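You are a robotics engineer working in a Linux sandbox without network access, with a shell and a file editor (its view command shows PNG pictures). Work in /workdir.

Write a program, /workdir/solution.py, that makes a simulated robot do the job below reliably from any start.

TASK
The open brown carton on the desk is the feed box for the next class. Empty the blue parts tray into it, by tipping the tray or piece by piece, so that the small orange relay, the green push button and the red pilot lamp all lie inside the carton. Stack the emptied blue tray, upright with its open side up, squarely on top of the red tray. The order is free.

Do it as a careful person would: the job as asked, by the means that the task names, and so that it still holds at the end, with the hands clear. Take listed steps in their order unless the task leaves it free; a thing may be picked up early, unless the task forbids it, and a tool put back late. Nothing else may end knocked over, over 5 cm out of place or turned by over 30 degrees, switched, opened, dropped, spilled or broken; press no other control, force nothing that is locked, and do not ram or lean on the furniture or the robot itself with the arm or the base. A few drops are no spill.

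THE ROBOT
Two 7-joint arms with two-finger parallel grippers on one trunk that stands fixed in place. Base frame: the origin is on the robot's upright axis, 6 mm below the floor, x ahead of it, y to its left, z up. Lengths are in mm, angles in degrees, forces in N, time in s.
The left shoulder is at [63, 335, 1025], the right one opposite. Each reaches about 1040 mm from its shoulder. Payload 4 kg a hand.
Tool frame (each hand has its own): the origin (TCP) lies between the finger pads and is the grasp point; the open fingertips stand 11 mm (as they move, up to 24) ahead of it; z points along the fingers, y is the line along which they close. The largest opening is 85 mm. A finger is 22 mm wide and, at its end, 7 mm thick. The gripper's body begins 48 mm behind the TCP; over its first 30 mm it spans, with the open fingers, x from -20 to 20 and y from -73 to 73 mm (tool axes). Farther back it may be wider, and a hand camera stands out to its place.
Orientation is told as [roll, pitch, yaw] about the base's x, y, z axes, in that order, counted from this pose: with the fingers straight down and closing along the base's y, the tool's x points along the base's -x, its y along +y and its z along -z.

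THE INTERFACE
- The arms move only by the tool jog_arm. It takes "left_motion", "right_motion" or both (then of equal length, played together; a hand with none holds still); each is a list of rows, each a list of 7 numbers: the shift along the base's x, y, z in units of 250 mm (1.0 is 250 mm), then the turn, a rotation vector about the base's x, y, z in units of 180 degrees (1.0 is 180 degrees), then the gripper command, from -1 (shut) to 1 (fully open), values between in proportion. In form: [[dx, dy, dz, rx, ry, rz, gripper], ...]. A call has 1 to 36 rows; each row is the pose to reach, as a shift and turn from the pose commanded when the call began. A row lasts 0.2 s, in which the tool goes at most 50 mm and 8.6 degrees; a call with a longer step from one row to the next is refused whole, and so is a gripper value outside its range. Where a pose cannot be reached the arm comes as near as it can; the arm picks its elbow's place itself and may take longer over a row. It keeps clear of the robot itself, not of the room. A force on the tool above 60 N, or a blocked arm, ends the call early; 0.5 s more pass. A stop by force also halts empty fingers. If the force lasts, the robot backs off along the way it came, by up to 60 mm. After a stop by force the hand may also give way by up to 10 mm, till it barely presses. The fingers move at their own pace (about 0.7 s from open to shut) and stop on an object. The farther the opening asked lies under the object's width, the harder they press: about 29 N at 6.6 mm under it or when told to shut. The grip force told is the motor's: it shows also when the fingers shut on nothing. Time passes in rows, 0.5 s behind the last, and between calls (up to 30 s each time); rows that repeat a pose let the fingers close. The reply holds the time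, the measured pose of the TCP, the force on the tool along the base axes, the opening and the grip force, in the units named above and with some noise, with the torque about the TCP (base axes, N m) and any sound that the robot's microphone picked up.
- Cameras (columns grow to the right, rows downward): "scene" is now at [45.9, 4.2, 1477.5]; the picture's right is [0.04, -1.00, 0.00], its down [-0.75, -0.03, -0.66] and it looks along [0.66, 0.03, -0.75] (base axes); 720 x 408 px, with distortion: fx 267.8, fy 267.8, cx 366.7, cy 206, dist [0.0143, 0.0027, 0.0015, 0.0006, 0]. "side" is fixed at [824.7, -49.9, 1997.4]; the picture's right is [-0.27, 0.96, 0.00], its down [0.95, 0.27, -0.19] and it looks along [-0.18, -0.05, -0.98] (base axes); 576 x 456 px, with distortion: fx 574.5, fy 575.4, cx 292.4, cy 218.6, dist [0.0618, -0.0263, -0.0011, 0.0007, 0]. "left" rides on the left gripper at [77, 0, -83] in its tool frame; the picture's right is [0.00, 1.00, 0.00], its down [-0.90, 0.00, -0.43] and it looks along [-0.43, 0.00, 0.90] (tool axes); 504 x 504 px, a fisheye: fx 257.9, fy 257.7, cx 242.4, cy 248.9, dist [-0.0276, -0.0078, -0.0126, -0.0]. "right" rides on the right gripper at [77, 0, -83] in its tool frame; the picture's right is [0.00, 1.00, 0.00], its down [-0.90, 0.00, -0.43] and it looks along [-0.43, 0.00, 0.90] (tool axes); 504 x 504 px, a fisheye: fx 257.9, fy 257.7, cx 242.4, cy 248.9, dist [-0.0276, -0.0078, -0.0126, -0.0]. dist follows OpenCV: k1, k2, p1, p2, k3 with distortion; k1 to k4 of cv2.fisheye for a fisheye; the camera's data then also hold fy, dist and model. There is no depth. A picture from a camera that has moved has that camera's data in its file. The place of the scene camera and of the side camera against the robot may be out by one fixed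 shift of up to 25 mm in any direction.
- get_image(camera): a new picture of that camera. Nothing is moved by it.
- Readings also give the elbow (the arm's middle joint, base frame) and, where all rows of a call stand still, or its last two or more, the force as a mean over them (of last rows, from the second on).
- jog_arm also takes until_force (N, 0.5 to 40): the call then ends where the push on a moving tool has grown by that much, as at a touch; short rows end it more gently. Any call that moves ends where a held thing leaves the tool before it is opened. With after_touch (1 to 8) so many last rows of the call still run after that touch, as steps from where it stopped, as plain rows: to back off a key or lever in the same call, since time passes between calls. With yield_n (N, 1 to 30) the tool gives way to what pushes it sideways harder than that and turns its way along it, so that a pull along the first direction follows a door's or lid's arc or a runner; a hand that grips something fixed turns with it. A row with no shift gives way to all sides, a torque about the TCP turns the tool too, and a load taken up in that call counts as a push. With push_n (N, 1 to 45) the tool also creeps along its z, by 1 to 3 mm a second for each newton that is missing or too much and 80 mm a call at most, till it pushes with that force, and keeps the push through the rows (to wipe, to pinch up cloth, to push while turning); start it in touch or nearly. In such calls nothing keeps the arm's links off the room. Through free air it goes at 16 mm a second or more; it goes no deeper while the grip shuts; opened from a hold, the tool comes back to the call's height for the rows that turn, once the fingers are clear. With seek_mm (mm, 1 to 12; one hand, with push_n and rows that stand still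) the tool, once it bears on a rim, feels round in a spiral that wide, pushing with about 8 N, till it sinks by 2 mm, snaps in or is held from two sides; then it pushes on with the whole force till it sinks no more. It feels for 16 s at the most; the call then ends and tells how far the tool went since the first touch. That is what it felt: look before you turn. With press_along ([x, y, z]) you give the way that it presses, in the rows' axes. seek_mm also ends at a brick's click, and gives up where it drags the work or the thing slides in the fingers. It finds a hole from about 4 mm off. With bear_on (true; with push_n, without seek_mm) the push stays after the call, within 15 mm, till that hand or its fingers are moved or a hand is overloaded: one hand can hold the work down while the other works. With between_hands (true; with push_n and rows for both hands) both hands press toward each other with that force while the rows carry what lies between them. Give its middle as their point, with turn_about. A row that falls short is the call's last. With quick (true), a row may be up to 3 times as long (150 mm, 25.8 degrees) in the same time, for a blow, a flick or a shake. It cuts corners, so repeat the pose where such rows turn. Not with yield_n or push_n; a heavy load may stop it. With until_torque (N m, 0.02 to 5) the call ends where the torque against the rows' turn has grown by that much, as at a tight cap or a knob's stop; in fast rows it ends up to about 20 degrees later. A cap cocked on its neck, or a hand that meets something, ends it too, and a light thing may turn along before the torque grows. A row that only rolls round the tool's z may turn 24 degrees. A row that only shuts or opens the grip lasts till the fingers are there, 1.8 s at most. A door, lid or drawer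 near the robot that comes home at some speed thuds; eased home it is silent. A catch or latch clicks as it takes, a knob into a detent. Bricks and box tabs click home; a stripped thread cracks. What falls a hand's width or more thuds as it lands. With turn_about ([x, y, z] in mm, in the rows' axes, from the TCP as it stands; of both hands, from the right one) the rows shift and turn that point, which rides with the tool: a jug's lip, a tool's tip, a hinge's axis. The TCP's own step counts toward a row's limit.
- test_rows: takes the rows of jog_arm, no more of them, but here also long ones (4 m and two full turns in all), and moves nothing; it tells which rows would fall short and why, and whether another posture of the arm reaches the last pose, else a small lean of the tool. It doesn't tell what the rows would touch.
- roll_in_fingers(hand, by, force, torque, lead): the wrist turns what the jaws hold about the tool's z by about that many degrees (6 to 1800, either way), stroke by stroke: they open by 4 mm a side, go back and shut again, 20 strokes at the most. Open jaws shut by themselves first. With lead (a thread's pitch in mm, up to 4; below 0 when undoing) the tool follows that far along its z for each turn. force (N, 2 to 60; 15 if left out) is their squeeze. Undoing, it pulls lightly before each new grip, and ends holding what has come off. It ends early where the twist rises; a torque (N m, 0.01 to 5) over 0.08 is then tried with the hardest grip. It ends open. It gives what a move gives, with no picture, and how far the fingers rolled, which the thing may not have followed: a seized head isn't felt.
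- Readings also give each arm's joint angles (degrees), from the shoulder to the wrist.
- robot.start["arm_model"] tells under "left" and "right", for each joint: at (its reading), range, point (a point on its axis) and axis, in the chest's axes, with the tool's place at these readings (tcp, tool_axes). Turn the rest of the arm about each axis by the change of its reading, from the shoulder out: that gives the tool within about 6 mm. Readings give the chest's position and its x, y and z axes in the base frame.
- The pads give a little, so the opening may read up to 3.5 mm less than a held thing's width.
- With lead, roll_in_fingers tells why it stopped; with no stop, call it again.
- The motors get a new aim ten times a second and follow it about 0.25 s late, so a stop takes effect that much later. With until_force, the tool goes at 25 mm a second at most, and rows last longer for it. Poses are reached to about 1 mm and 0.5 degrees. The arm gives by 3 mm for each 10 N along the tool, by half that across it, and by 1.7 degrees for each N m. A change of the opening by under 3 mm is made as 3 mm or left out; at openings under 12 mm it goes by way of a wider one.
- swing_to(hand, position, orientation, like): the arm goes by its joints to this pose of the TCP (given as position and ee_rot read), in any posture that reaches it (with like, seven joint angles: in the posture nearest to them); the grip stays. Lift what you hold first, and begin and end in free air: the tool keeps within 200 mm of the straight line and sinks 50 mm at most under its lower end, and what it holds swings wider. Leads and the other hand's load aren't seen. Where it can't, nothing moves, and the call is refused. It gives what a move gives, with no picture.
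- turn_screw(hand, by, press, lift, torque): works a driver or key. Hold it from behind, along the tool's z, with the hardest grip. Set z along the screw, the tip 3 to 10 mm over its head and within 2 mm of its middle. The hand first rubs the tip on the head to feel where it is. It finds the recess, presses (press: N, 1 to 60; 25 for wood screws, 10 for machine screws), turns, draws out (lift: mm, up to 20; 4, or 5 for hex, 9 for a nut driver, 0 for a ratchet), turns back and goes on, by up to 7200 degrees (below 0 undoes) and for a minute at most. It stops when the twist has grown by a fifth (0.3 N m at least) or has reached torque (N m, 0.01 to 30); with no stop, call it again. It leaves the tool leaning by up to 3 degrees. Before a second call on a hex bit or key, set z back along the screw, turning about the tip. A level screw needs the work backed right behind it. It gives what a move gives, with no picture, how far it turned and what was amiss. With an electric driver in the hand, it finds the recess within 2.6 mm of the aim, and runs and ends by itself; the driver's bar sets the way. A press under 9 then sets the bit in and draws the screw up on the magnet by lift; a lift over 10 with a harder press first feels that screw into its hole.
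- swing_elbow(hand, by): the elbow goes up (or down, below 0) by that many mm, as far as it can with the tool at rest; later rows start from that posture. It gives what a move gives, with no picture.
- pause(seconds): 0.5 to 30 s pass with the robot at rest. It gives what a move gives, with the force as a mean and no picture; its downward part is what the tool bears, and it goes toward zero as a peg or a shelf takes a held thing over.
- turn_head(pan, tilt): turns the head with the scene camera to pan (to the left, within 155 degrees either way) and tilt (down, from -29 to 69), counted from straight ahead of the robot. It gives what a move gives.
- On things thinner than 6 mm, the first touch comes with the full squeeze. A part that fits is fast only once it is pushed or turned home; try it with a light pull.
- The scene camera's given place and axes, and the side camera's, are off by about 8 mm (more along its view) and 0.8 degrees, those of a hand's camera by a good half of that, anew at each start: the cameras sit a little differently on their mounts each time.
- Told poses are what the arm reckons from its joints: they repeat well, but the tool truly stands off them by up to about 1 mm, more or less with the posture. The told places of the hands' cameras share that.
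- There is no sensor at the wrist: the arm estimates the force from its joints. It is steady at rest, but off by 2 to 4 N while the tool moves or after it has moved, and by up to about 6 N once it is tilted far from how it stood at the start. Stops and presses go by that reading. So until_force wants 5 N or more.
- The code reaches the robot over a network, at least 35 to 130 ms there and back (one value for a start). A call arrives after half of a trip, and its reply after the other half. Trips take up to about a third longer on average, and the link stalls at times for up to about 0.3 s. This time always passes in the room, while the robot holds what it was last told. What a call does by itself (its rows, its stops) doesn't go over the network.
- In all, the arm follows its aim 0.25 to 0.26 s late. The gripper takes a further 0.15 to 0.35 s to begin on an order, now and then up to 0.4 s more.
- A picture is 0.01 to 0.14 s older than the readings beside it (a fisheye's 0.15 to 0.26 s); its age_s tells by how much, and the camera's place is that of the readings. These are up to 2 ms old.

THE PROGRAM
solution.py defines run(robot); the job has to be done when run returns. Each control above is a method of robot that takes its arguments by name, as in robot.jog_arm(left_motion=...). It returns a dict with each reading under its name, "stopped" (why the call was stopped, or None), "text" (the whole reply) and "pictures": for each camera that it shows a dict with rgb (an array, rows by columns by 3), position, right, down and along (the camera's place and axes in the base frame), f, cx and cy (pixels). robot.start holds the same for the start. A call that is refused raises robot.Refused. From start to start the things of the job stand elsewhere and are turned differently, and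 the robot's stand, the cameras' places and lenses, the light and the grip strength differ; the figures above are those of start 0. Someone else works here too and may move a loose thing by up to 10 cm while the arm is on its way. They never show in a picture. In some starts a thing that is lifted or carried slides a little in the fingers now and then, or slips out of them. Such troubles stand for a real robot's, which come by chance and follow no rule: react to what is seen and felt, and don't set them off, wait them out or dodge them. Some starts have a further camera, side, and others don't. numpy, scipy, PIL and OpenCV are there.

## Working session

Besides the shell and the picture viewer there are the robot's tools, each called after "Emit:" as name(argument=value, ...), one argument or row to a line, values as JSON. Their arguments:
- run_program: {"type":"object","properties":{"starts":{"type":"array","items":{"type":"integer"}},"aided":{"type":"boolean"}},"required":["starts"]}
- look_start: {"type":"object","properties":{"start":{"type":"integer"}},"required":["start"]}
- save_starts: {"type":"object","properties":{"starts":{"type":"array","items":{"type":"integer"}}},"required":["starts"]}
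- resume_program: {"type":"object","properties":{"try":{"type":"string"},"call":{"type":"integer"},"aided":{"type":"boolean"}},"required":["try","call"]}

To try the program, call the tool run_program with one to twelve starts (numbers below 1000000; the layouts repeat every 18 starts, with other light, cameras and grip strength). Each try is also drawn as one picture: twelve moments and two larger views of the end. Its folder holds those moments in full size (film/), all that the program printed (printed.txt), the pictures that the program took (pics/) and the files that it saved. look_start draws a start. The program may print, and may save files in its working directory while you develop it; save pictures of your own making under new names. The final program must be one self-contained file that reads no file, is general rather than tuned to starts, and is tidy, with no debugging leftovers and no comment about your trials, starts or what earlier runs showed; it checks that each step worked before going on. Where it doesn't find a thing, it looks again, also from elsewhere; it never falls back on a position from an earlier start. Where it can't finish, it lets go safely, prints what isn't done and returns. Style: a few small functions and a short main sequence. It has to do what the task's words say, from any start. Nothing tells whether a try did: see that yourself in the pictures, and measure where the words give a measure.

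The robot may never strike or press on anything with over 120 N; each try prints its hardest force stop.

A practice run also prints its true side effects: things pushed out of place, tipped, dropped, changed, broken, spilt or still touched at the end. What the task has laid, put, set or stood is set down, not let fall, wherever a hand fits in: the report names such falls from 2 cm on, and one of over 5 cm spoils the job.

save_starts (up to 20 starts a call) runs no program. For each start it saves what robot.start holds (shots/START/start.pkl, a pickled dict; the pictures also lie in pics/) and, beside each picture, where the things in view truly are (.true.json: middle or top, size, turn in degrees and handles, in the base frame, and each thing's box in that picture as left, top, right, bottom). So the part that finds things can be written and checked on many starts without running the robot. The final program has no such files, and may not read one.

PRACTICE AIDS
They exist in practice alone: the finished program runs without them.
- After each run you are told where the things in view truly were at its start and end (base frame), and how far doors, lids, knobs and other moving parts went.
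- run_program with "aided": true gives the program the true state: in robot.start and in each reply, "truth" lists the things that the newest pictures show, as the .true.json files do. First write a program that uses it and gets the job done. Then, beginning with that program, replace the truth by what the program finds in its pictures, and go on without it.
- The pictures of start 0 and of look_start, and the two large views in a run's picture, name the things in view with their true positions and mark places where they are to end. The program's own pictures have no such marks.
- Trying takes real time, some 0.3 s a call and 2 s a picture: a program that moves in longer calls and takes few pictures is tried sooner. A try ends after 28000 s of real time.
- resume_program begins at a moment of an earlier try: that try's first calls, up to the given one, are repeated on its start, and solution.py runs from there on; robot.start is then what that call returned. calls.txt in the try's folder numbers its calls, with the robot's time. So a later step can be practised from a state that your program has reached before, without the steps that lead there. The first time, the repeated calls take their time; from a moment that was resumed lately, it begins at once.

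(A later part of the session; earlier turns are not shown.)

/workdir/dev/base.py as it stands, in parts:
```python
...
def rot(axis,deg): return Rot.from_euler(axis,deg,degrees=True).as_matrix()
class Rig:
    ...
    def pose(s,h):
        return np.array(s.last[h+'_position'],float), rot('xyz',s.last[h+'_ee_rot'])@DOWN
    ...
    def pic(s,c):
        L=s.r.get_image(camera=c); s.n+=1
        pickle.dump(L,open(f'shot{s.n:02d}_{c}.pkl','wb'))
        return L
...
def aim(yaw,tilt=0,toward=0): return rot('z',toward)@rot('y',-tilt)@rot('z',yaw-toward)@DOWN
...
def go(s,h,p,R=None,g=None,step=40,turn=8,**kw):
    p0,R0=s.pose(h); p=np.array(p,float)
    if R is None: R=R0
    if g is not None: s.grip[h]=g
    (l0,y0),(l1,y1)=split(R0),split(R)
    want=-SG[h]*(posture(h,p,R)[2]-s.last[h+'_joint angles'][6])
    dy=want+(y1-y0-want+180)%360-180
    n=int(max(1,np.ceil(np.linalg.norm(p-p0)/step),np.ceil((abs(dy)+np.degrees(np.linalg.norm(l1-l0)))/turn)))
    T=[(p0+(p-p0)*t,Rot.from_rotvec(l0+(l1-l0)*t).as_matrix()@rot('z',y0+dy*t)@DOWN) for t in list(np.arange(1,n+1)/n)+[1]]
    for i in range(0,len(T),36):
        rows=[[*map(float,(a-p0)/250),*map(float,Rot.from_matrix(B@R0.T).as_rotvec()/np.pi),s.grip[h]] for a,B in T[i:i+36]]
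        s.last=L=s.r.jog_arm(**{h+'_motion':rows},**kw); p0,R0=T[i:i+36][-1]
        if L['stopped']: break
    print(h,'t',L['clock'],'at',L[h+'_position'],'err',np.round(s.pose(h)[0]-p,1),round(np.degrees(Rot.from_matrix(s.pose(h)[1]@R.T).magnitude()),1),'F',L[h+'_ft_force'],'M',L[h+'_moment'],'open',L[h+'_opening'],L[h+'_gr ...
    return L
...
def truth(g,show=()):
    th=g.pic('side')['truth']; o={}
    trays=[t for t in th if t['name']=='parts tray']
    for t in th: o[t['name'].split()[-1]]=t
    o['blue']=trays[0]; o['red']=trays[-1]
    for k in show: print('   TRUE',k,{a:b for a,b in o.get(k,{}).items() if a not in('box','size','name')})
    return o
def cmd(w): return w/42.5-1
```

Emit:
run_program(
  starts=[10],
  aided=true,
)

```text
start 10: the program crashed; ended at 33 s after 25 calls; force stops 0; side effects: none; picture: runs/004_start10/film.png
truly, at the start (base frame, mm): relay middle [700.0, 94.0, 825.0], turned 5.0 degrees; open carton middle [646.0, -103.0, 909.0], turned 2.0 degrees; spare button middle [693.0, 182.0, 836.0], turned 5.0 degrees; pilot lamp middle [687.0, 252.0, 838.0], turned 5.0 degrees; parts tray middle [693.0, 182.0, 846.0], turned 95.0 degrees; parts tray middle [727.0, -352.0, 846.0], turned -178.0 degrees
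truly, at the end (base frame, mm): relay middle [678.0, 52.0, 891.0], turned 4.0 degrees; open carton middle [646.0, -103.0, 909.0], turned 2.0 degrees; spare button middle [693.0, 182.0, 836.0], turned 5.0 degrees; pilot lamp middle [687.0, 252.0, 838.0], turned 5.0 degrees; parts tray middle [693.0, 182.0, 846.0], turned 95.0 degrees; parts tray middle [727.0, -352.0, 846.0], turned -178.0 degrees; second power console voltage knob middle [904.0, 295.0, 926.0], turned to -0.0 degrees (shut 0.0, open 228.0); second desk left drawer middle [694.0, 318.0, 691.0], slid to 0.0 (shut 0.0, open 320.0); second clamp meter jaw trigger middle [644.0, 435.0, 828.0], turned to -0.0 degrees (shut 0.0, open 28.0); clamp meter second range knob middle [693.0, 463.0, 855.0], turned to 0.0 degrees (shut 0.0, open 150.0); clamp meter middle [691.0, 463.0, 828.0], turned 95.0 degrees; second power console start button middle [893.0, 487.0, 891.0], slid to -0.0 (shut 0.0, open 3.0); second logic module gate knob middle [944.0, 291.0, 1231.0], turned to -0.0 degrees (shut 0.0, open 100.0); second power console stop button middle [888.0, 545.0, 891.0], slid to -0.0 (shut 0.0, open 3.0); second resistance box hundreds knob middle [954.0, 165.0, 1266.0], turned to 270.0 degrees (shut 0.0, open 270.0); second logic module second input switch middle [943.0, 356.0, 1231.0], turned to -7.0 degrees (shut -7.0, open 7.0)
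truly, parts that move: second power console voltage knob turns from 0 (shut) to 228 (open) degrees: -0 at the start, -0 to -0 on the way, -0 at the end; second resistance box tens knob turns from 0 (shut) to 270 (open) degrees: 0 at the start, 0 to 0 on the way, 0 at the end; second resistance box hundreds knob turns from 0 (shut) to 270 (open) degrees: 270 at the start, 270 to 270 on the way, 270 at the end; second logic module gate knob turns from 0 (shut) to 100 (open) degrees: -0 at the start, -0 to -0 on the way, -0 at the end; second clamp meter jaw trigger turns from 0 (shut) to 28 (open) degrees: -0 at the start, -0 to -0 on the way, -0 at the end; clamp meter second range knob turns from 0 (shut) to 150 (open) degrees: 0 at the start, 0 to 0 on the way, 0 at the end; second desk left drawer slides from 0 (shut) to 320 (open) mm: 0 at the start, 0 to 0 on the way, 0 at the end; second power console direct current switch turns from -7 (shut) to 7 (open) degrees: -7 at the start, -7 to -7 on the way, -7 at the end
1.8] M [-0.06, 0.1, -0.16] open 26.7 40.3 q [  24   65   40    1  -39  114 -118] model [ 783.  106. -125.]  {'left hand out of reach, approached as far as the arm can': 'row 3 (row 3: joint 4, 6 at its end (1 is at the shoulder); short by 19.0 mm and 1.0 degrees)'}
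left t 25.9 at [677.8, 49.9, 1010.7] err [-17.3 126.2  84.7] 2.2 F [-0.7, 0.2, -1.0] M [-0.04, 0.06, -0.28] open 47.7 0.0 q [  25   65   41    2  -40  113 -118] model [ 783.  106. -125.]  {'left hand out of reach, approached as far as the arm can': 'row 1 (row 1: joint 4 at its end (1 is at the shoulder); short by 18.0 mm and 0.0 degrees)', 'heard': 'thud'}
left t 28.1 at [678.2, 34.9, 999.3] err [-16.9 111.2  73.3] 2.1 F [-0.1, 0.6, -0.7] M [0.0, 0.06, -0.13] open 47.7 0.2 q [  26   66   45    2  -45  111 -118] model [ 783.  106. -125.]  {'left hand out of reach, approached as far as the arm can': 'row 1 (row 1: joint 4 at its end (1 is at the shoulder); short by 20.0 mm and 1.0 degrees)'}
left t 29.5 at [677.3, 31.8, 1000.3] err [-17.8 108.1 -70.7] 2.1 F [-0.5, 1.6, -0.6] M [-0.08, 0.03, -0.14] open 47.7 0.1 q [  27   66   45    2  -45  111 -119] model [ 834.  115. -125.]  {'left hand out of reach, approached as far as the arm can': 'row 1 (row 1: joint 4 at its end (1 is at the shoulder); short by 30.0 mm and 1.0 degrees)'}
   TRUE relay {'centre': [678.0, 52.0, 891.0], 'yaw': 4.0, 'tilt': 90, 'foot_top_z': [880.0, 902.0]}
   TRUE carton {'centre': [646.0, -103.0, 909.0], 'yaw': 2.0, 'tilt': 0, 'foot_top_z': [811.0, 1006.0]}
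left t 31.6 at [662.8, 182.6, 1046.1] err [-0.2  0.6  0.1] 0.5 F [-0.9, 0.1, -0.8] M [0.13, -0.1, -0.13] open 54.9 0.1 q [ 27  50  48  36 -36 102 -95] model [ 703.   98. -109.]  
left t 33.2 at [693.8, 181.8, 931.3] err [ 0.8 -0.2  0.3] 0.2 F [-0.2, -0.5, -1.6] M [0.21, 0.02, -0.25] open 54.9 0.0 q [ 28  58  48  44 -39  90 -92] model [ 685.   84. -108.]  
   TRUE button {'centre': [888.0, 545.0, 891.0], 'handles': [[883.0, 544.0, 891.0]], 'moves': 'slides', 'axis': [1.0, 0.08, 0.0], 'now': -0.0, 'shut_open': [0.0, 3.0]}
Traceback (most recent call last):
  File "solution.py", line 76, in run
    T=truth(g,[name]); c=np.array(T[name]['centre']); R=aim(T[name]['yaw']-90)
                                                            ~~~~~~~^^^^^^^
KeyError: 'yaw'
```

```bash
cd /workdir; sed -i "s/for t in th: o\[t\['name'\].split()\[-1\]\]=t/for t in th: o[t['name'].split()[-1] if 'yaw' in t else t['name']]=t/" dev/base.py
cat dev/base.py > solution.py; cat >> solution.py <<'E'
def run(robot):
    g=Rig(robot); Z=np.array([0,0,1.])
    T=truth(g); desk=T['blue']['foot_top_z'][0]
    g.go('right',(420,-380,1150),aim(-30,0))
    for name,hz,rel in (('relay',31,135),('button',36,160),('lamp',48,200)):
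        c=np.array(T[name]['centre']); R=aim(T[name]['yaw']-90)
        g.go('left',(c[0]-50,c[1]+10,desk+215),R,g=cmd(55))
        g.go('left',(c[0],c[1],desk+120),R)
        T=truth(g,[name]); c=np.array(T[name]['centre']); R=aim(T[name]['yaw']-90)
        g.go('left',(c[0],c[1],desk+hz),R,step=20)
        g.go('left',(c[0],c[1],desk+hz),R,g=-1); g.pic('left')
        g.go('left',(c[0],c[1],desk+120),R)
        g.go('left',(c[0]-30,c[1]+20,desk+260),aim(-88,25,-20))
        T=truth(g,[name]); C=T['carton']; p=np.array([*C['centre'][:2],desk])+rot('z',C['yaw'])@[50,25,0]; R=aim(C['yaw']-90,28,C['yaw'])
        g.go('left',p+260*Z-[60,0,0],R); g.pic('left')
        T=truth(g); C=T['carton']; p=np.array([*C['centre'][:2],desk])+rot('z',C['yaw'])@[50,25,0]; R=aim(C['yaw']-90,20,C['yaw'])
        g.go('left',p+rel*Z,R,step=20)
        g.go('left',p+rel*Z,R,g=cmd(48))
        g.go('left',p+260*Z-[60,0,0],aim(-88,28,0)); g.pic('left')
        T=truth(g,[name,'carton'])
    g.go('left',(420,420,1150),aim(-90,0))
    B=T['blue']; yaw=B['yaw']-90
    p=np.array([*B['centre'][:2],desk])+rot('z',yaw)@[-5,-128.5,58]; R=aim(yaw+180,35,yaw)
    g.go('right',(520,-100,1150),R)
    g.go('right',p+200*Z,R,g=cmd(30)); g.pic('right')
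    g.go('right',p+60*Z,R); g.pic('right')
    g.go('right',p,R,until_force=8);g.pic('right');truth(g,['blue','carton'])
    print('\n'*1500)
E
```

```text
(no output)
```

Emit:
run_program(
  starts=[10],
  aided=true,
)

```text
start 10: the program ran to its end; ended at 77 s after 62 calls; force stops 0; side effects: none; picture: runs/005_start10/film.png
truly, at the start (base frame, mm): relay middle [700.0, 94.0, 825.0], turned 5.0 degrees; open carton middle [646.0, -103.0, 909.0], turned 2.0 degrees; spare button middle [693.0, 182.0, 836.0], turned 5.0 degrees; pilot lamp middle [687.0, 252.0, 838.0], turned 5.0 degrees; parts tray middle [693.0, 182.0, 846.0], turned 95.0 degrees; parts tray middle [727.0, -352.0, 846.0], turned -178.0 degrees
truly, at the end (base frame, mm): relay middle [653.0, -46.0, 825.0], turned -66.0 degrees; open carton middle [651.0, -102.0, 909.0], turned 2.0 degrees; spare button middle [731.0, -134.0, 830.0], turned 21.0 degrees; pilot lamp middle [704.0, -74.0, 838.0], turned 2.0 degrees; parts tray middle [693.0, 182.0, 846.0], turned 95.0 degrees; parts tray middle [727.0, -352.0, 846.0], turned -178.0 degrees; second desk left drawer middle [694.0, 318.0, 691.0], slid to 0.0 (shut 0.0, open 320.0); second power console voltage knob middle [904.0, 295.0, 926.0], turned to -0.0 degrees (shut 0.0, open 228.0); second power console direct current switch middle [952.0, -213.0, 911.0], turned to -7.0 degrees (shut -7.0, open 7.0); second desk right drawer middle [744.0, -280.0, 691.0], slid to 0.0 (shut 0.0, open 320.0); second clamp meter jaw trigger middle [644.0, 435.0, 828.0], turned to -0.0 degrees (shut 0.0, open 28.0); terminal strip middle [663.0, -286.0, 672.0], turned -82.0 degrees; clamp meter second range knob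 middle [693.0, 463.0, 855.0], turned to 0.0 degrees (shut 0.0, open 150.0); clamp meter middle [691.0, 463.0, 828.0], turned 95.0 degrees
truly, parts that move: second power console voltage knob turns from 0 (shut) to 228 (open) degrees: -0 at the start, -0 to -0 on the way, -0 at the end; second clamp meter jaw trigger turns from 0 (shut) to 28 (open) degrees: -0 at the start, -0 to -0 on the way, -0 at the end; second resistance box hundreds knob turns from 0 (shut) to 270 (open) degrees: 270 at the start, 270 to 270 on the way, 270 at the end; second resistance box tens knob turns from 0 (shut) to 270 (open) degrees: 0 at the start, 0 to 0 on the way, 0 at the end; second desk left drawer slides from 0 (shut) to 320 (open) mm: 0 at the start, 0 to 0 on the way, 0 at the end; clamp meter second range knob turns from 0 (shut) to 150 (open) degrees: 0 at the start, 0 to 0 on the way, 0 at the end; second logic module gate knob turns from 0 (shut) to 100 (open) degrees: -0 at the start, -0 to -0 on the way, -0 at the end; second power console direct current switch turns from -7 (shut) to 7 (open) degrees: -7 at the start, -7 to -7 on the way, -7 at the end
 M [-0.13, -0.12, -0.14] open 48.0 0.1 q [ 28  10  52  80  -7  94 -67] model [571.  93. -76.]  
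right t 69.5 at [519.6, -99.6, 1149.9] err [-0.4  0.4 -0.1] 0.4 F [-0.2, 1.3, 1.3] M [-0.21, 0.18, 0.12] open 85.2 0.1 q [ 34   6  -4  92  23  54 -42] model [519.  54. -41.]  
right t 71.8 at [699.7, 53.0, 1069.5] err [ 0.5 -0.6  0.5] 0.3 F [-0.7, 1.9, -0.4] M [-0.2, 0.0, -0.02] open 30.1 0.0 q [ 38  42  -1  52  23  59 -41] model [662.  58. -40.]  
right t 73.5 at [698.8, 53.3, 928.2] err [-0.4 -0.3 -0.8] 0.1 F [0.2, 2.2, 0.4] M [-0.14, 0.2, -0.04] open 30.1 0.1 q [ 40  46   3  68  26  38 -50] model [612.  39. -53.]  
right t 76.7 at [699.0, 53.9, 869.3] err [-0.2  0.3  0.3] 0.1 F [-1.0, 1.5, 0.8] M [-0.11, 0.04, 0.15] open 30.1 0.1 q [ 42  51   6  72  28  31 -54] model [599.  33. -60.]  
   TRUE blue {'centre': [693.0, 182.0, 846.0], 'yaw': 95.0, 'tilt': 0, 'foot_top_z': [811.0, 881.0]}
   TRUE carton {'centre': [651.0, -102.0, 909.0], 'yaw': 2.0, 'tilt': 0, 'foot_top_z': [811.0, 1006.0]}
```

```bash
cd /workdir/runs/005_start10; grep . printed.txt | sed -e 's/ M \[[^]]*\]//' -e 's/ q .*model/ /' | cut -c1-200 | grep -v "open 5[45]"
```

```text
right t 2.4 at [419.9, -380.1, 1149.5] err [-0.1 -0.1 -0.5] 0.2 F [-0.3, 2.1, -1.1] open 85.2 0.1  [566.  93. 158.]  
   TRUE relay {'centre': [700.0, 94.0, 825.0], 'yaw': 5.0, 'tilt': 91, 'foot_top_z': [814.0, 837.0]}
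left t 15.1 at [700.7, 93.9, 842.4] err [ 0.7 -0.1  0.4] 0.4 F [-1.0, -0.2, -0.5] open 26.7 39.9  [ 694.   78. -115.]  
left t 16.5 at [699.3, 94.4, 931.3] err [-0.7  0.4  0.3] 0.4 F [-0.3, -0.5, -1.6] open 26.7 39.5  [ 715.   92. -115.]  
left t 18.1 at [670.0, 114.1, 1070.9] err [ 0.   0.1 -0.1] 0.3 F [0.4, -0.1, -1.2] open 26.7 40.1  [ 611.   57. -111.]  
   TRUE relay {'centre': [677.0, 112.0, 1056.0], 'yaw': 4.0, 'tilt': 82, 'foot_top_z': [1038.0, 1074.0]}
left t 20.1 at [635.6, -77.3, 1070.4] err [ 0.5 -1.  -0.6] 0.2 F [1.5, -0.4, -2.2] open 26.7 39.6  [ 675.   72. -139.]  
left t 22.5 at [695.1, -75.3, 946.8] err [0.  1.  0.8] 0.3 F [1.5, 0.0, -2.5] open 26.7 40.0  [ 702.   72. -132.]  
left t 23.9 at [694.8, -76.7, 945.4] err [-0.3 -0.4 -0.6] 0.2 F [0.9, 1.0, -0.9] open 47.7 0.1  [ 702.   72. -132.]  {'heard': 'thud'}
left t 25.7 at [635.4, -76.1, 1071.6] err [0.3 0.2 0.6] 0.2 F [0.3, 0.2, 0.0] open 47.7 0.0  [ 672.   70. -139.]  
   TRUE relay {'centre': [683.0, -78.0, 825.0], 'yaw': 1.0, 'tilt': 91, 'foot_top_z': [814.0, 837.0]}
   TRUE carton {'centre': [646.0, -103.0, 909.0], 'yaw': 2.0, 'tilt': 0, 'foot_top_z': [811.0, 1006.0]}
   TRUE button {'centre': [693.0, 182.0, 836.0], 'yaw': 5.0, 'tilt': 0, 'foot_top_z': [815.0, 857.0]}
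left t 32.3 at [693.4, 181.7, 847.2] err [ 0.4 -0.3  0.2] 0.2 F [-0.2, 0.9, -0.1] open 30.1 39.2  [ 663.   72. -108.]  
left t 33.8 at [693.4, 182.6, 931.0] err [0.4 0.6 0. ] 0.5 F [-0.5, -0.1, -1.0] open 30.1 39.7  [ 685.   84. -108.]  
left t 35.3 at [662.2, 201.5, 1070.8] err [-0.8 -0.5 -0.2] 0.3 F [1.2, 1.2, -0.7] open 30.1 40.2  [ 587.   55. -100.]  
   TRUE button {'centre': [667.0, 200.0, 1060.0], 'yaw': 4.0, 'tilt': 25, 'foot_top_z': [1033.0, 1088.0]}
left t 37.7 at [635.2, -76.9, 1071.2] err [ 0.1 -0.6  0.2] 0.2 F [1.1, -1.0, -1.7] open 30.1 39.5  [ 675.   72. -139.]  
left t 40.0 at [695.4, -75.2, 970.4] err [ 0.3  1.1 -0.6] 0.2 F [-0.2, -0.9, -2.0] open 30.1 39.8  [ 710.   77. -131.]  
left t 41.5 at [694.9, -76.7, 971.3] err [-0.2 -0.4  0.3] 0.3 F [-0.3, -1.0, -1.8] open 48.0 0.0  [ 710.   77. -131.]  {'heard': 'thud'}
left t 42.9 at [635.3, -76.5, 1071.3] err [ 0.2 -0.2  0.3] 0.3 F [0.3, 0.3, -1.1] open 48.0 0.1  [ 672.   70. -139.]  
   TRUE button {'centre': [731.0, -134.0, 830.0], 'yaw': 0.0, 'tilt': 90, 'foot_top_z': [815.0, 845.0]}
   TRUE carton {'centre': [651.0, -102.0, 909.0], 'yaw': 2.0, 'tilt': 0, 'foot_top_z': [811.0, 1006.0]}
   TRUE lamp {'centre': [687.0, 252.0, 838.0], 'yaw': 5.0, 'tilt': 0, 'foot_top_z': [815.0, 862.0]}
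left t 50.4 at [687.0, 252.2, 860.5] err [0.  0.2 1.5] 0.2 F [0.4, 0.0, -0.1] open 28.8 39.7  [ 648.   70. -102.]  
left t 51.7 at [686.2, 252.4, 929.8] err [-0.8  0.4 -1.2] 0.4 F [0.2, 0.8, -1.7] open 28.8 40.2  [ 668.   80. -102.]  
left t 53.2 at [657.6, 271.9, 1071.4] err [ 0.6 -0.1  0.4] 0.3 F [0.8, 2.6, -0.9] open 28.8 40.3  [576.  55. -90.]  
   TRUE lamp {'centre': [666.0, 269.0, 1051.0], 'yaw': 4.0, 'tilt': 25, 'foot_top_z': [1022.0, 1080.0]}
left t 55.9 at [639.6, -76.0, 1071.3] err [-0.5 -0.7  0.3] 0.2 F [1.0, 0.2, -1.3] open 28.8 39.6  [ 678.   72. -138.]  
left t 58.0 at [700.7, -74.6, 1010.1] err [ 0.6  0.7 -0.9] 0.2 F [0.2, -0.9, -1.0] open 28.8 39.9  [ 728.   87. -128.]  
left t 58.9 at [699.6, -75.3, 1011.7] err [-0.5 -0.   0.7] 0.3 F [0.1, 0.8, 0.3] open 48.0 0.0  [ 728.   87. -128.]  {'heard': 'thud'}
left t 60.4 at [640.4, -75.4, 1071.0] err [ 0.3 -0.1  0. ] 0.3 F [2.2, -0.1, -1.4] open 48.0 0.1  [ 675.   71. -138.]  
   TRUE lamp {'centre': [704.0, -74.0, 838.0], 'yaw': 2.0, 'tilt': 0, 'foot_top_z': [815.0, 862.0]}
   TRUE carton {'centre': [651.0, -102.0, 909.0], 'yaw': 2.0, 'tilt': 0, 'foot_top_z': [811.0, 1006.0]}
left t 64.1 at [420.0, 420.2, 1149.6] err [ 0.   0.2 -0.4] 0.2 F [-0.9, 0.5, -1.1] open 48.0 0.1  [571.  93. -76.]  
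right t 69.5 at [519.6, -99.6, 1149.9] err [-0.4  0.4 -0.1] 0.4 F [-0.2, 1.3, 1.3] open 85.2 0.1  [519.  54. -41.]  
right t 71.8 at [699.7, 53.0, 1069.5] err [ 0.5 -0.6  0.5] 0.3 F [-0.7, 1.9, -0.4] open 30.1 0.0  [662.  58. -40.]  
right t 73.5 at [698.8, 53.3, 928.2] err [-0.4 -0.3 -0.8] 0.1 F [0.2, 2.2, 0.4] open 30.1 0.1  [612.  39. -53.]  
right t 76.7 at [699.0, 53.9, 869.3] err [-0.2  0.3  0.3] 0.1 F [-1.0, 1.5, 0.8] open 30.1 0.1  [599.  33. -60.]  
   TRUE blue {'centre': [693.0, 182.0, 846.0], 'yaw': 95.0, 'tilt': 0, 'foot_top_z': [811.0, 881.0]}
   TRUE carton {'centre': [651.0, -102.0, 909.0], 'yaw': 2.0, 'tilt': 0, 'foot_top_z': [811.0, 1006.0]}
```

```bash
cd /workdir; cat dev/base.py > solution.py; cat >> solution.py <<'E'
def run(robot):
    g=Rig(robot); Z=np.array([0,0,1.]); g.last=robot.pause(seconds=0.5)
    p,R=g.pose('right')
    def pause():
        L=robot.pause(seconds=1); print('   MEAN',L['right_mean force'],L['right_moment'],L['right_opening'])
    pause()
    g.go('right',p,R,g=-1); g.pic('right'); truth(g,['blue']); pause()
    g.go('right',p+30*Z,R,step=10); g.pic('right'); truth(g,['blue']); pause()
    g.go('right',p+240*Z,R,step=25); g.pic('right'); truth(g,['blue']); pause()
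    robot.pause(seconds=10);truth(g,['blue']); pause()
    R2=rot('z',-93)@R
    g.go('right',(520,-200,1110),R2,step=20,turn=5); g.pic('right'); T=truth(g,['blue','red']); pause()
    c=np.array([727,-352,811+70.])+rot('z',-93)@(p-[693,182,811])
    g.go('right',(c[0],c[1],1110),R2,step=20); g.pic('right'); T=truth(g,['blue','red']); g.pic('scene')
    print('\n'*1500)
E
sed -i "s/if k not in s.r.start and/if k not in s.r.start and '_' not in k and k not in ('clock','chest position','chest axes','head pan, tilt') and/" solution.py dev/base.py
```

```text
(no output)
```

Emit:
resume_program(
  try="005_start10",
  call=60,
  aided=true,
)

```text
start 10: the program ran to its end; ended at 113 s after 25 calls; force stops 0; side effects: tray relays is still touched; picture: runs/006_start10/film.png
truly, at the start (base frame, mm): relay middle [700.0, 94.0, 825.0], turned 5.0 degrees; open carton middle [646.0, -103.0, 909.0], turned 2.0 degrees; spare button middle [693.0, 182.0, 836.0], turned 5.0 degrees; pilot lamp middle [687.0, 252.0, 838.0], turned 5.0 degrees; parts tray middle [693.0, 182.0, 846.0], turned 95.0 degrees; parts tray middle [727.0, -352.0, 846.0], turned -178.0 degrees
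truly, at the end (base frame, mm): relay middle [653.0, -46.0, 825.0], turned -66.0 degrees; open carton middle [651.0, -102.0, 909.0], turned 2.0 degrees; spare button middle [731.0, -134.0, 830.0], turned 21.0 degrees; pilot lamp middle [704.0, -74.0, 838.0], turned 2.0 degrees; parts tray middle [727.0, -351.0, 1086.0], turned 2.0 degrees; parts tray middle [727.0, -352.0, 846.0], turned -178.0 degrees; second clamp meter jaw trigger middle [644.0, 435.0, 828.0], turned to -0.0 degrees (shut 0.0, open 28.0); second power console direct voltage knob middle [956.0, -313.0, 931.0], turned to 0.0 degrees (shut 0.0, open 240.0); clamp meter second range knob middle [693.0, 463.0, 855.0], turned to 0.0 degrees (shut 0.0, open 150.0); second milliammeter input switch middle [1001.0, -338.0, 1246.0], turned to -7.0 degrees (shut -7.0, open 7.0); second power console direct current switch middle [952.0, -213.0, 911.0], turned to -7.0 degrees (shut -7.0, open 7.0); clamp meter middle [691.0, 463.0, 828.0], turned 95.0 degrees; second delay timer delay knob middle [1004.0, -421.0, 1276.0], turned to 0.0 degrees (shut 0.0, open 140.0); terminal strip middle [663.0, -286.0, 672.0], turned -82.0 degrees; second desk right drawer middle [744.0, -280.0, 691.0], slid to 0.0 (shut 0.0, open 320.0)
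truly, parts that move: second power console voltage knob turns from 0 (shut) to 228 (open) degrees: -0 at the start, -0 to -0 on the way, -0 at the end; second clamp meter jaw trigger turns from 0 (shut) to 28 (open) degrees: -0 at the start, -0 to -0 on the way, -0 at the end; second resistance box hundreds knob turns from 0 (shut) to 270 (open) degrees: 270 at the start, 270 to 270 on the way, 270 at the end; second resistance box tens knob turns from 0 (shut) to 270 (open) degrees: 0 at the start, 0 to 0 on the way, 0 at the end; second desk left drawer slides from 0 (shut) to 320 (open) mm: 0 at the start, 0 to 0 on the way, 0 at the end; clamp meter second range knob turns from 0 (shut) to 150 (open) degrees: 0 at the start, 0 to 0 on the way, 0 at the end; second logic module gate knob turns from 0 (shut) to 100 (open) degrees: -0 at the start, -0 to -0 on the way, -0 at the end; second power console direct current switch turns from -7 (shut) to 7 (open) degrees: -7 at the start, -7 to -7 on the way, -7 at the end
4.0
   TRUE blue {'centre': [692.0, 182.0, 1084.0], 'yaw': 95.0, 'tilt': 1, 'foot_top_z': [1048.0, 1121.0]}
   MEAN [-0.75, 1.88, -2.33] [-0.42, 0.06, -0.03] 4.0
right t 108.9 at [519.9, -200.0, 1110.3] err [-0.1  0.   0.3] 0.3 F [-2.6, 3.5, -2.4] M [-0.46, 0.16, 0.11] open 4.0 36.0 q [  44   34   21   59   21  103 -111] model [ 644.  106. -118.]  
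   TRUE blue {'centre': [648.0, -199.0, 1085.0], 'yaw': 2.0, 'tilt': 1, 'foot_top_z': [1049.0, 1122.0]}
   TRUE red {'centre': [727.0, -352.0, 846.0], 'yaw': -178.0, 'tilt': 0, 'foot_top_z': [811.0, 881.0]}
   MEAN [-2.6, 3.57, -2.43] [-0.48, 0.17, 0.11] 4.0
right t 113.1 at [599.1, -351.4, 1109.6] err [ 0.1  0.1 -0.4] 0.5 F [-3.6, 3.6, -2.7] M [-0.6, -0.02, 0.17] open 4.0 36.4 q [ 27  35  23  57  22  93 -95] model [ 650.   97. -102.]  
   TRUE blue {'centre': [727.0, -351.0, 1086.0], 'yaw': 2.0, 'tilt': 0, 'foot_top_z': [1050.0, 1121.0]}
   TRUE red {'centre': [727.0, -352.0, 846.0], 'yaw': -178.0, 'tilt': 0, 'foot_top_z': [811.0, 881.0]}
```

```bash
cd /workdir/runs/006*; grep . printed.txt | sed -e 's/ model.*//' | cut -c1-200; cat > /workdir/dev/mont.py <<'E'
import sys
from PIL import Image
fs=sys.argv[2:]; n=int(sys.argv[1])
M=Image.new('RGB',(504*n,420*((len(fs)+n-1)//n)))
for j,f in enumerate(fs):
    im=Image.open(f); x=(im.size[0]-504)//2
    M.paste(im.crop((x,0,x+504,420)),(j%n*504,j//n*420))
M.save('/workdir/pics/e1.png')
E
python3 /workdir/dev/mont.py 3 $(ls pics/*right.png | tail -5) $(ls pics/*scene.png | tail -1)
```

```text
   MEAN [-0.99, 1.51, 0.73] [-0.12, 0.03, 0.12] 30.1
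right t 80.8 at [699.2, 54.0, 869.6] err [ 0.  -0.1 -0.1] 0.1 F [-2.2, 2.1, 1.7] M [-0.34, 0.28, 0.09] open 4.0 36.8 q [ 42  51   6  72  28  31 -54]
   TRUE blue {'centre': [692.0, 182.0, 846.0], 'yaw': 95.0, 'tilt': 0, 'foot_top_z': [811.0, 881.0]}
   MEAN [-0.49, 2.15, 0.58] [-0.17, -0.14, -0.2] 4.0
right t 84.1 at [699.2, 53.9, 899.5] err [ 0.  -0.2 -0.2] 0.3 F [-0.3, 1.5, -4.4] M [-0.47, -0.04, -0.09] open 4.0 36.8 q [ 41  48   5  70  27  34 -52]
   TRUE blue {'centre': [692.0, 182.0, 874.0], 'yaw': 95.0, 'tilt': 1, 'foot_top_z': [838.0, 911.0]}
   MEAN [-0.2, 1.48, -4.41] [-0.43, -0.05, -0.09] 4.0
right t 88.4 at [699.4, 53.8, 1109.2] err [ 0.2 -0.3 -0.5] 0.1 F [-0.7, 1.8, -2.2] M [-0.43, 0.08, -0.03] open 4.0 36.5 q [ 38  41  -1  44  21  66 -37]
   TRUE blue {'centre': [692.0, 182.0, 1084.0], 'yaw': 95.0, 'tilt': 1, 'foot_top_z': [1048.0, 1121.0]}
   MEAN [-0.72, 1.84, -2.48] [-0.42, 0.05, -0.01] 4.0
   TRUE blue {'centre': [692.0, 182.0, 1084.0], 'yaw': 95.0, 'tilt': 1, 'foot_top_z': [1048.0, 1121.0]}
   MEAN [-0.75, 1.88, -2.33] [-0.42, 0.06, -0.03] 4.0
right t 108.9 at [519.9, -200.0, 1110.3] err [-0.1  0.   0.3] 0.3 F [-2.6, 3.5, -2.4] M [-0.46, 0.16, 0.11] open 4.0 36.0 q [  44   34   21   59   21  103 -111]
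   TRUE blue {'centre': [648.0, -199.0, 1085.0], 'yaw': 2.0, 'tilt': 1, 'foot_top_z': [1049.0, 1122.0]}
   TRUE red {'centre': [727.0, -352.0, 846.0], 'yaw': -178.0, 'tilt': 0, 'foot_top_z': [811.0, 881.0]}
   MEAN [-2.6, 3.57, -2.43] [-0.48, 0.17, 0.11] 4.0
right t 113.1 at [599.1, -351.4, 1109.6] err [ 0.1  0.1 -0.4] 0.5 F [-3.6, 3.6, -2.7] M [-0.6, -0.02, 0.17] open 4.0 36.4 q [ 27  35  23  57  22  93 -95]
   TRUE blue {'centre': [727.0, -351.0, 1086.0], 'yaw': 2.0, 'tilt': 0, 'foot_top_z': [1050.0, 1121.0]}
   TRUE red {'centre': [727.0, -352.0, 846.0], 'yaw': -178.0, 'tilt': 0, 'foot_top_z': [811.0, 881.0]}
```

View /workdir/pics/e1.png

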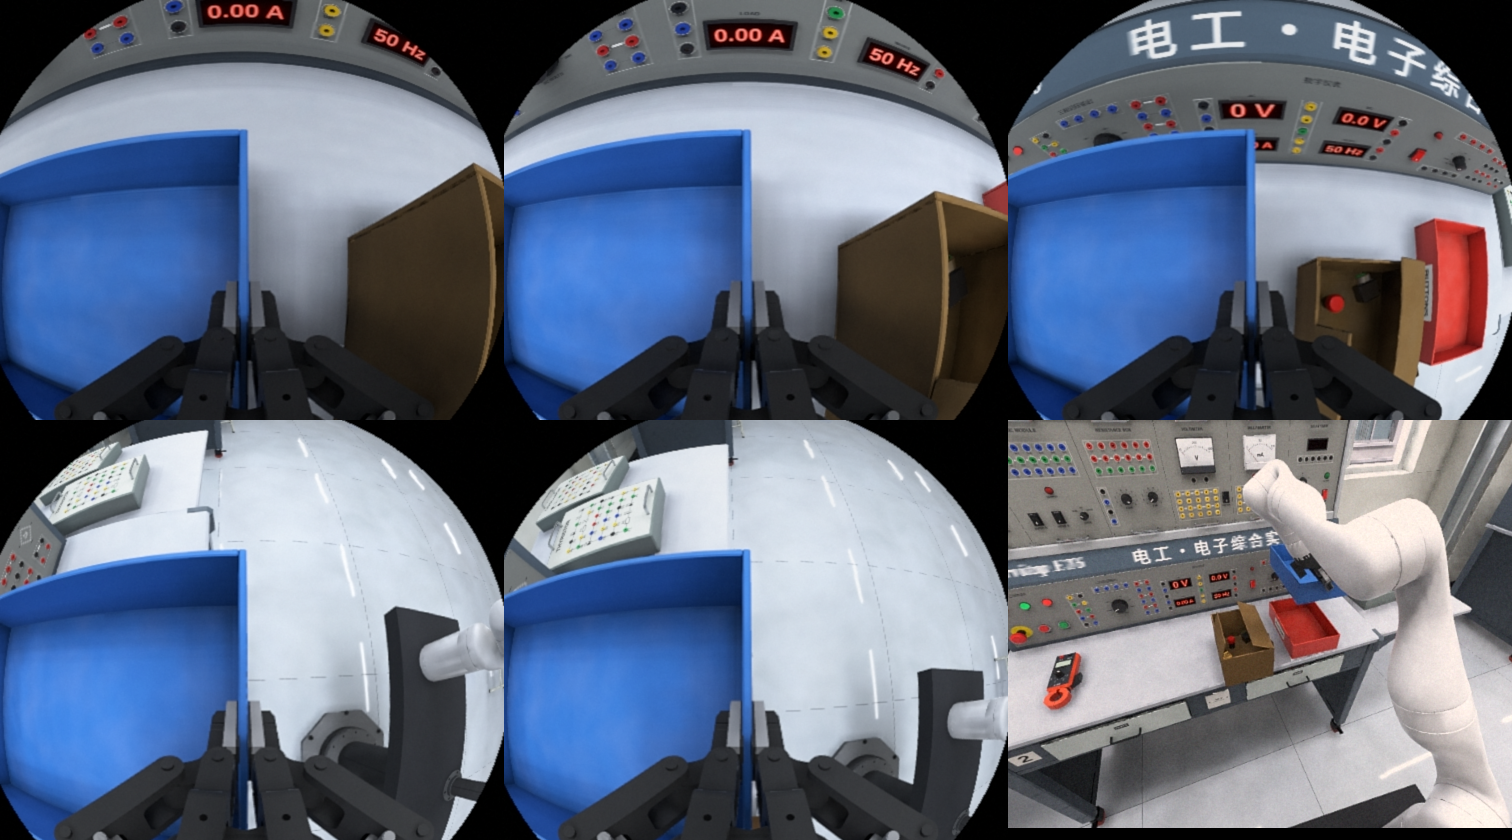

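```bash
cd /workdir; tail -2 runs/006*/calls.txt; cat dev/base.py > solution.py; cat >> solution.py <<'E'
def run(robot):
    g=Rig(robot); Z=np.array([0,0,1.]); g.last=robot.pause(seconds=0.5); g.grip['right']=-1
    p,R=g.pose('right'); p[1]-=0.7
    p[2]=811+70+58
    for off in ((0,0),(2,0),(0,2),(-2,0),(0,-2),(4,4),(0,0)):
        q=p+[*off,0]
        g.go('right',q+15*Z,R,step=25)
        g.go('right',q-12*Z,R,step=2,until_force=7)
        print(off); truth(g,['blue','red'])
    q,R=g.pose('right')
    g.go('right',q,R,g=cmd(30)); truth(g,['blue','red'])
    g.go('right',q+120*Z,R); g.pic('right')
    g.go('right',(480,-352,980),aim(-90,0),g=1); g.pic('right');g.pic('scene')
    g.go('right',(450,-352,1100),aim(-90,0))
    print('\n'*2500)
E
```

```text
84 113.3 s get_image
85 113.3 s get_image
```

Emit:
resume_program(
  try="006_start10",
  call=82,
  aided=true,
)

```text
start 10: the program ran to its end; ended at 153 s after 30 calls; force stops 0; side effects: none; picture: runs/007_start10/film.png
truly, at the start (base frame, mm): relay middle [700.0, 94.0, 825.0], turned 5.0 degrees; open carton middle [646.0, -103.0, 909.0], turned 2.0 degrees; spare button middle [693.0, 182.0, 836.0], turned 5.0 degrees; pilot lamp middle [687.0, 252.0, 838.0], turned 5.0 degrees; parts tray middle [693.0, 182.0, 846.0], turned 95.0 degrees; parts tray middle [727.0, -352.0, 846.0], turned -178.0 degrees
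truly, at the end (base frame, mm): relay middle [653.0, -46.0, 825.0], turned -66.0 degrees; open carton middle [651.0, -102.0, 909.0], turned 2.0 degrees; spare button middle [731.0, -134.0, 830.0], turned 21.0 degrees; pilot lamp middle [704.0, -74.0, 838.0], turned 2.0 degrees; parts tray middle [728.0, -351.0, 916.0], turned 2.0 degrees; parts tray middle [727.0, -352.0, 846.0], turned -178.0 degrees; second clamp meter jaw trigger middle [644.0, 435.0, 828.0], turned to -0.0 degrees (shut 0.0, open 28.0); clamp meter second range knob middle [693.0, 463.0, 855.0], turned to 0.0 degrees (shut 0.0, open 150.0); clamp meter middle [691.0, 463.0, 828.0], turned 95.0 degrees
truly, parts that move: second desk left drawer slides from 0 (shut) to 320 (open) mm: 0 at the start, 0 to 0 on the way, 0 at the end; second power console voltage knob turns from 0 (shut) to 228 (open) degrees: -0 at the start, -0 to -0 on the way, -0 at the end; second power console direct current switch turns from -7 (shut) to 7 (open) degrees: -7 at the start, -7 to -7 on the way, -7 at the end; second desk right drawer slides from 0 (shut) to 320 (open) mm: 0 at the start, 0 to 0 on the way, 0 at the end; second clamp meter jaw trigger turns from 0 (shut) to 28 (open) degrees: -0 at the start, -0 to -0 on the way, -0 at the end; clamp meter second range knob turns from 0 (shut) to 150 (open) degrees: 0 at the start, 0 to 0 on the way, 0 at the end; second power console direct voltage knob turns from 0 (shut) to 240 (open) degrees: 0 at the start, 0 to 0 on the way, 0 at the end; second resistance box tens knob turns from 0 (shut) to 270 (open) degrees: 0 at the start, 0 to 0 on the way, 0 at the end
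```

```bash
cd /workdir/runs/007*; grep . printed.txt | sed -e 's/ q .*model[^]]*\]//' | cut -c1-260 | grep -v "95[345]\.[0-9]\] err"
```

```text
right t 119.3 at [599.1, -351.6, 939.6] err [ 0.1  0.2 12.6] 0.1 F [-2.8, 3.6, -0.4] M [-0.42, -0.09, 0.11] open 4.0 36.8 stopped in row 11 (right hand): the force on the tool changed by as much as was asked; the commanded pose now lies on the row's line, as f
(0, 0)
   TRUE blue {'centre': [727.0, -351.0, 916.0], 'yaw': 2.0, 'tilt': 0, 'foot_top_z': [881.0, 951.0]}
   TRUE red {'centre': [727.0, -352.0, 846.0], 'yaw': -178.0, 'tilt': 0, 'foot_top_z': [811.0, 881.0]}
right t 123.0 at [600.8, -352.0, 939.7] err [-0.2 -0.2 12.7] 0.1 F [-0.9, 3.5, -0.6] M [-0.38, 0.24, 0.17] open 4.0 36.5 stopped in row 11 (right hand): the force on the tool changed by as much as was asked; the commanded pose now lies on the row's line, as fa
(2, 0)
   TRUE blue {'centre': [729.0, -352.0, 916.0], 'yaw': 2.0, 'tilt': 0, 'foot_top_z': [881.0, 951.0]}
   TRUE red {'centre': [727.0, -352.0, 846.0], 'yaw': -178.0, 'tilt': 0, 'foot_top_z': [811.0, 881.0]}
right t 126.9 at [598.2, -349.8, 939.7] err [-0.8  0.  12.7] 0.1 F [-2.8, 4.3, -1.2] M [-0.59, -0.05, 0.3] open 4.0 36.9 stopped in row 11 (right hand): the force on the tool changed by as much as was asked; the commanded pose now lies on the row's line, as fa
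(0, 2)
   TRUE blue {'centre': [726.0, -350.0, 916.0], 'yaw': 2.0, 'tilt': 0, 'foot_top_z': [881.0, 951.0]}
   TRUE red {'centre': [727.0, -352.0, 846.0], 'yaw': -178.0, 'tilt': 0, 'foot_top_z': [811.0, 881.0]}
right t 130.6 at [597.1, -351.7, 940.0] err [ 0.1  0.1 13. ] 0.2 F [-1.2, 2.6, -1.5] M [-0.32, 0.26, 0.24] open 4.0 36.3 stopped in row 10 (right hand): the force on the tool changed by as much as was asked; the commanded pose now lies on the row's line, as fa
(-2, 0)
   TRUE blue {'centre': [725.0, -351.0, 916.0], 'yaw': 2.0, 'tilt': 0, 'foot_top_z': [881.0, 952.0]}
   TRUE red {'centre': [727.0, -352.0, 846.0], 'yaw': -178.0, 'tilt': 0, 'foot_top_z': [811.0, 881.0]}
right t 134.4 at [599.6, -353.8, 939.5] err [ 0.6  0.  12.5] 0.2 F [-2.4, 2.8, -2.4] M [-0.33, -0.05, 0.34] open 4.0 36.8 stopped in row 11 (right hand): the force on the tool changed by as much as was asked; the commanded pose now lies on the row's line, as f
(0, -2)
   TRUE blue {'centre': [728.0, -353.0, 916.0], 'yaw': 2.0, 'tilt': 0, 'foot_top_z': [881.0, 951.0]}
   TRUE red {'centre': [727.0, -352.0, 846.0], 'yaw': -178.0, 'tilt': 0, 'foot_top_z': [811.0, 881.0]}
right t 138.2 at [602.8, -347.6, 939.7] err [-0.2  0.2 12.7] 0.1 F [-2.4, 4.0, -1.0] M [-0.59, 0.03, 0.41] open 4.0 36.9 stopped in row 11 (right hand): the force on the tool changed by as much as was asked; the commanded pose now lies on the row's line, as fa
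(4, 4)
   TRUE blue {'centre': [731.0, -347.0, 916.0], 'yaw': 2.0, 'tilt': 0, 'foot_top_z': [881.0, 951.0]}
   TRUE red {'centre': [727.0, -352.0, 846.0], 'yaw': -178.0, 'tilt': 0, 'foot_top_z': [811.0, 881.0]}
right t 142.0 at [599.2, -351.6, 940.0] err [ 0.2  0.2 13. ] 0.2 F [-2.3, 2.5, -1.4] M [-0.29, 0.01, 0.23] open 4.0 36.6 stopped in row 10 (right hand): the force on the tool changed by as much as was asked; the commanded pose now lies on the row's line, as fa
(0, 0)
   TRUE blue {'centre': [727.0, -351.0, 916.0], 'yaw': 2.0, 'tilt': 0, 'foot_top_z': [881.0, 951.0]}
   TRUE red {'centre': [727.0, -352.0, 846.0], 'yaw': -178.0, 'tilt': 0, 'foot_top_z': [811.0, 881.0]}
right t 143.5 at [599.9, -352.0, 939.7] err [ 0.7 -0.4 -0.3] 0.3 F [-2.6, 2.8, 1.0] M [-0.34, -0.32, 0.31] open 30.1 0.0  
   TRUE blue {'centre': [728.0, -351.0, 916.0], 'yaw': 2.0, 'tilt': 0, 'foot_top_z': [881.0, 951.0]}
   TRUE red {'centre': [727.0, -352.0, 846.0], 'yaw': -178.0, 'tilt': 0, 'foot_top_z': [811.0, 881.0]}
right t 145.1 at [598.4, -351.5, 1060.3] err [-0.8  0.1  0.3] 0.6 F [-2.7, 2.6, -1.1] M [-0.42, -0.3, 0.11] open 30.1 0.1  
right t 151.4 at [480.1, -351.9, 979.2] err [ 0.1  0.1 -0.8] 0.4 F [1.0, 1.7, 0.9] M [-0.09, 0.2, 0.2] open 85.2 0.1  
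right t 153.1 at [449.5, -351.7, 1100.2] err [-0.5  0.3  0.2] 0.3 F [0.2, 2.4, -0.2] M [-0.27, 0.14, 0.06] open 85.2 0.1  
```

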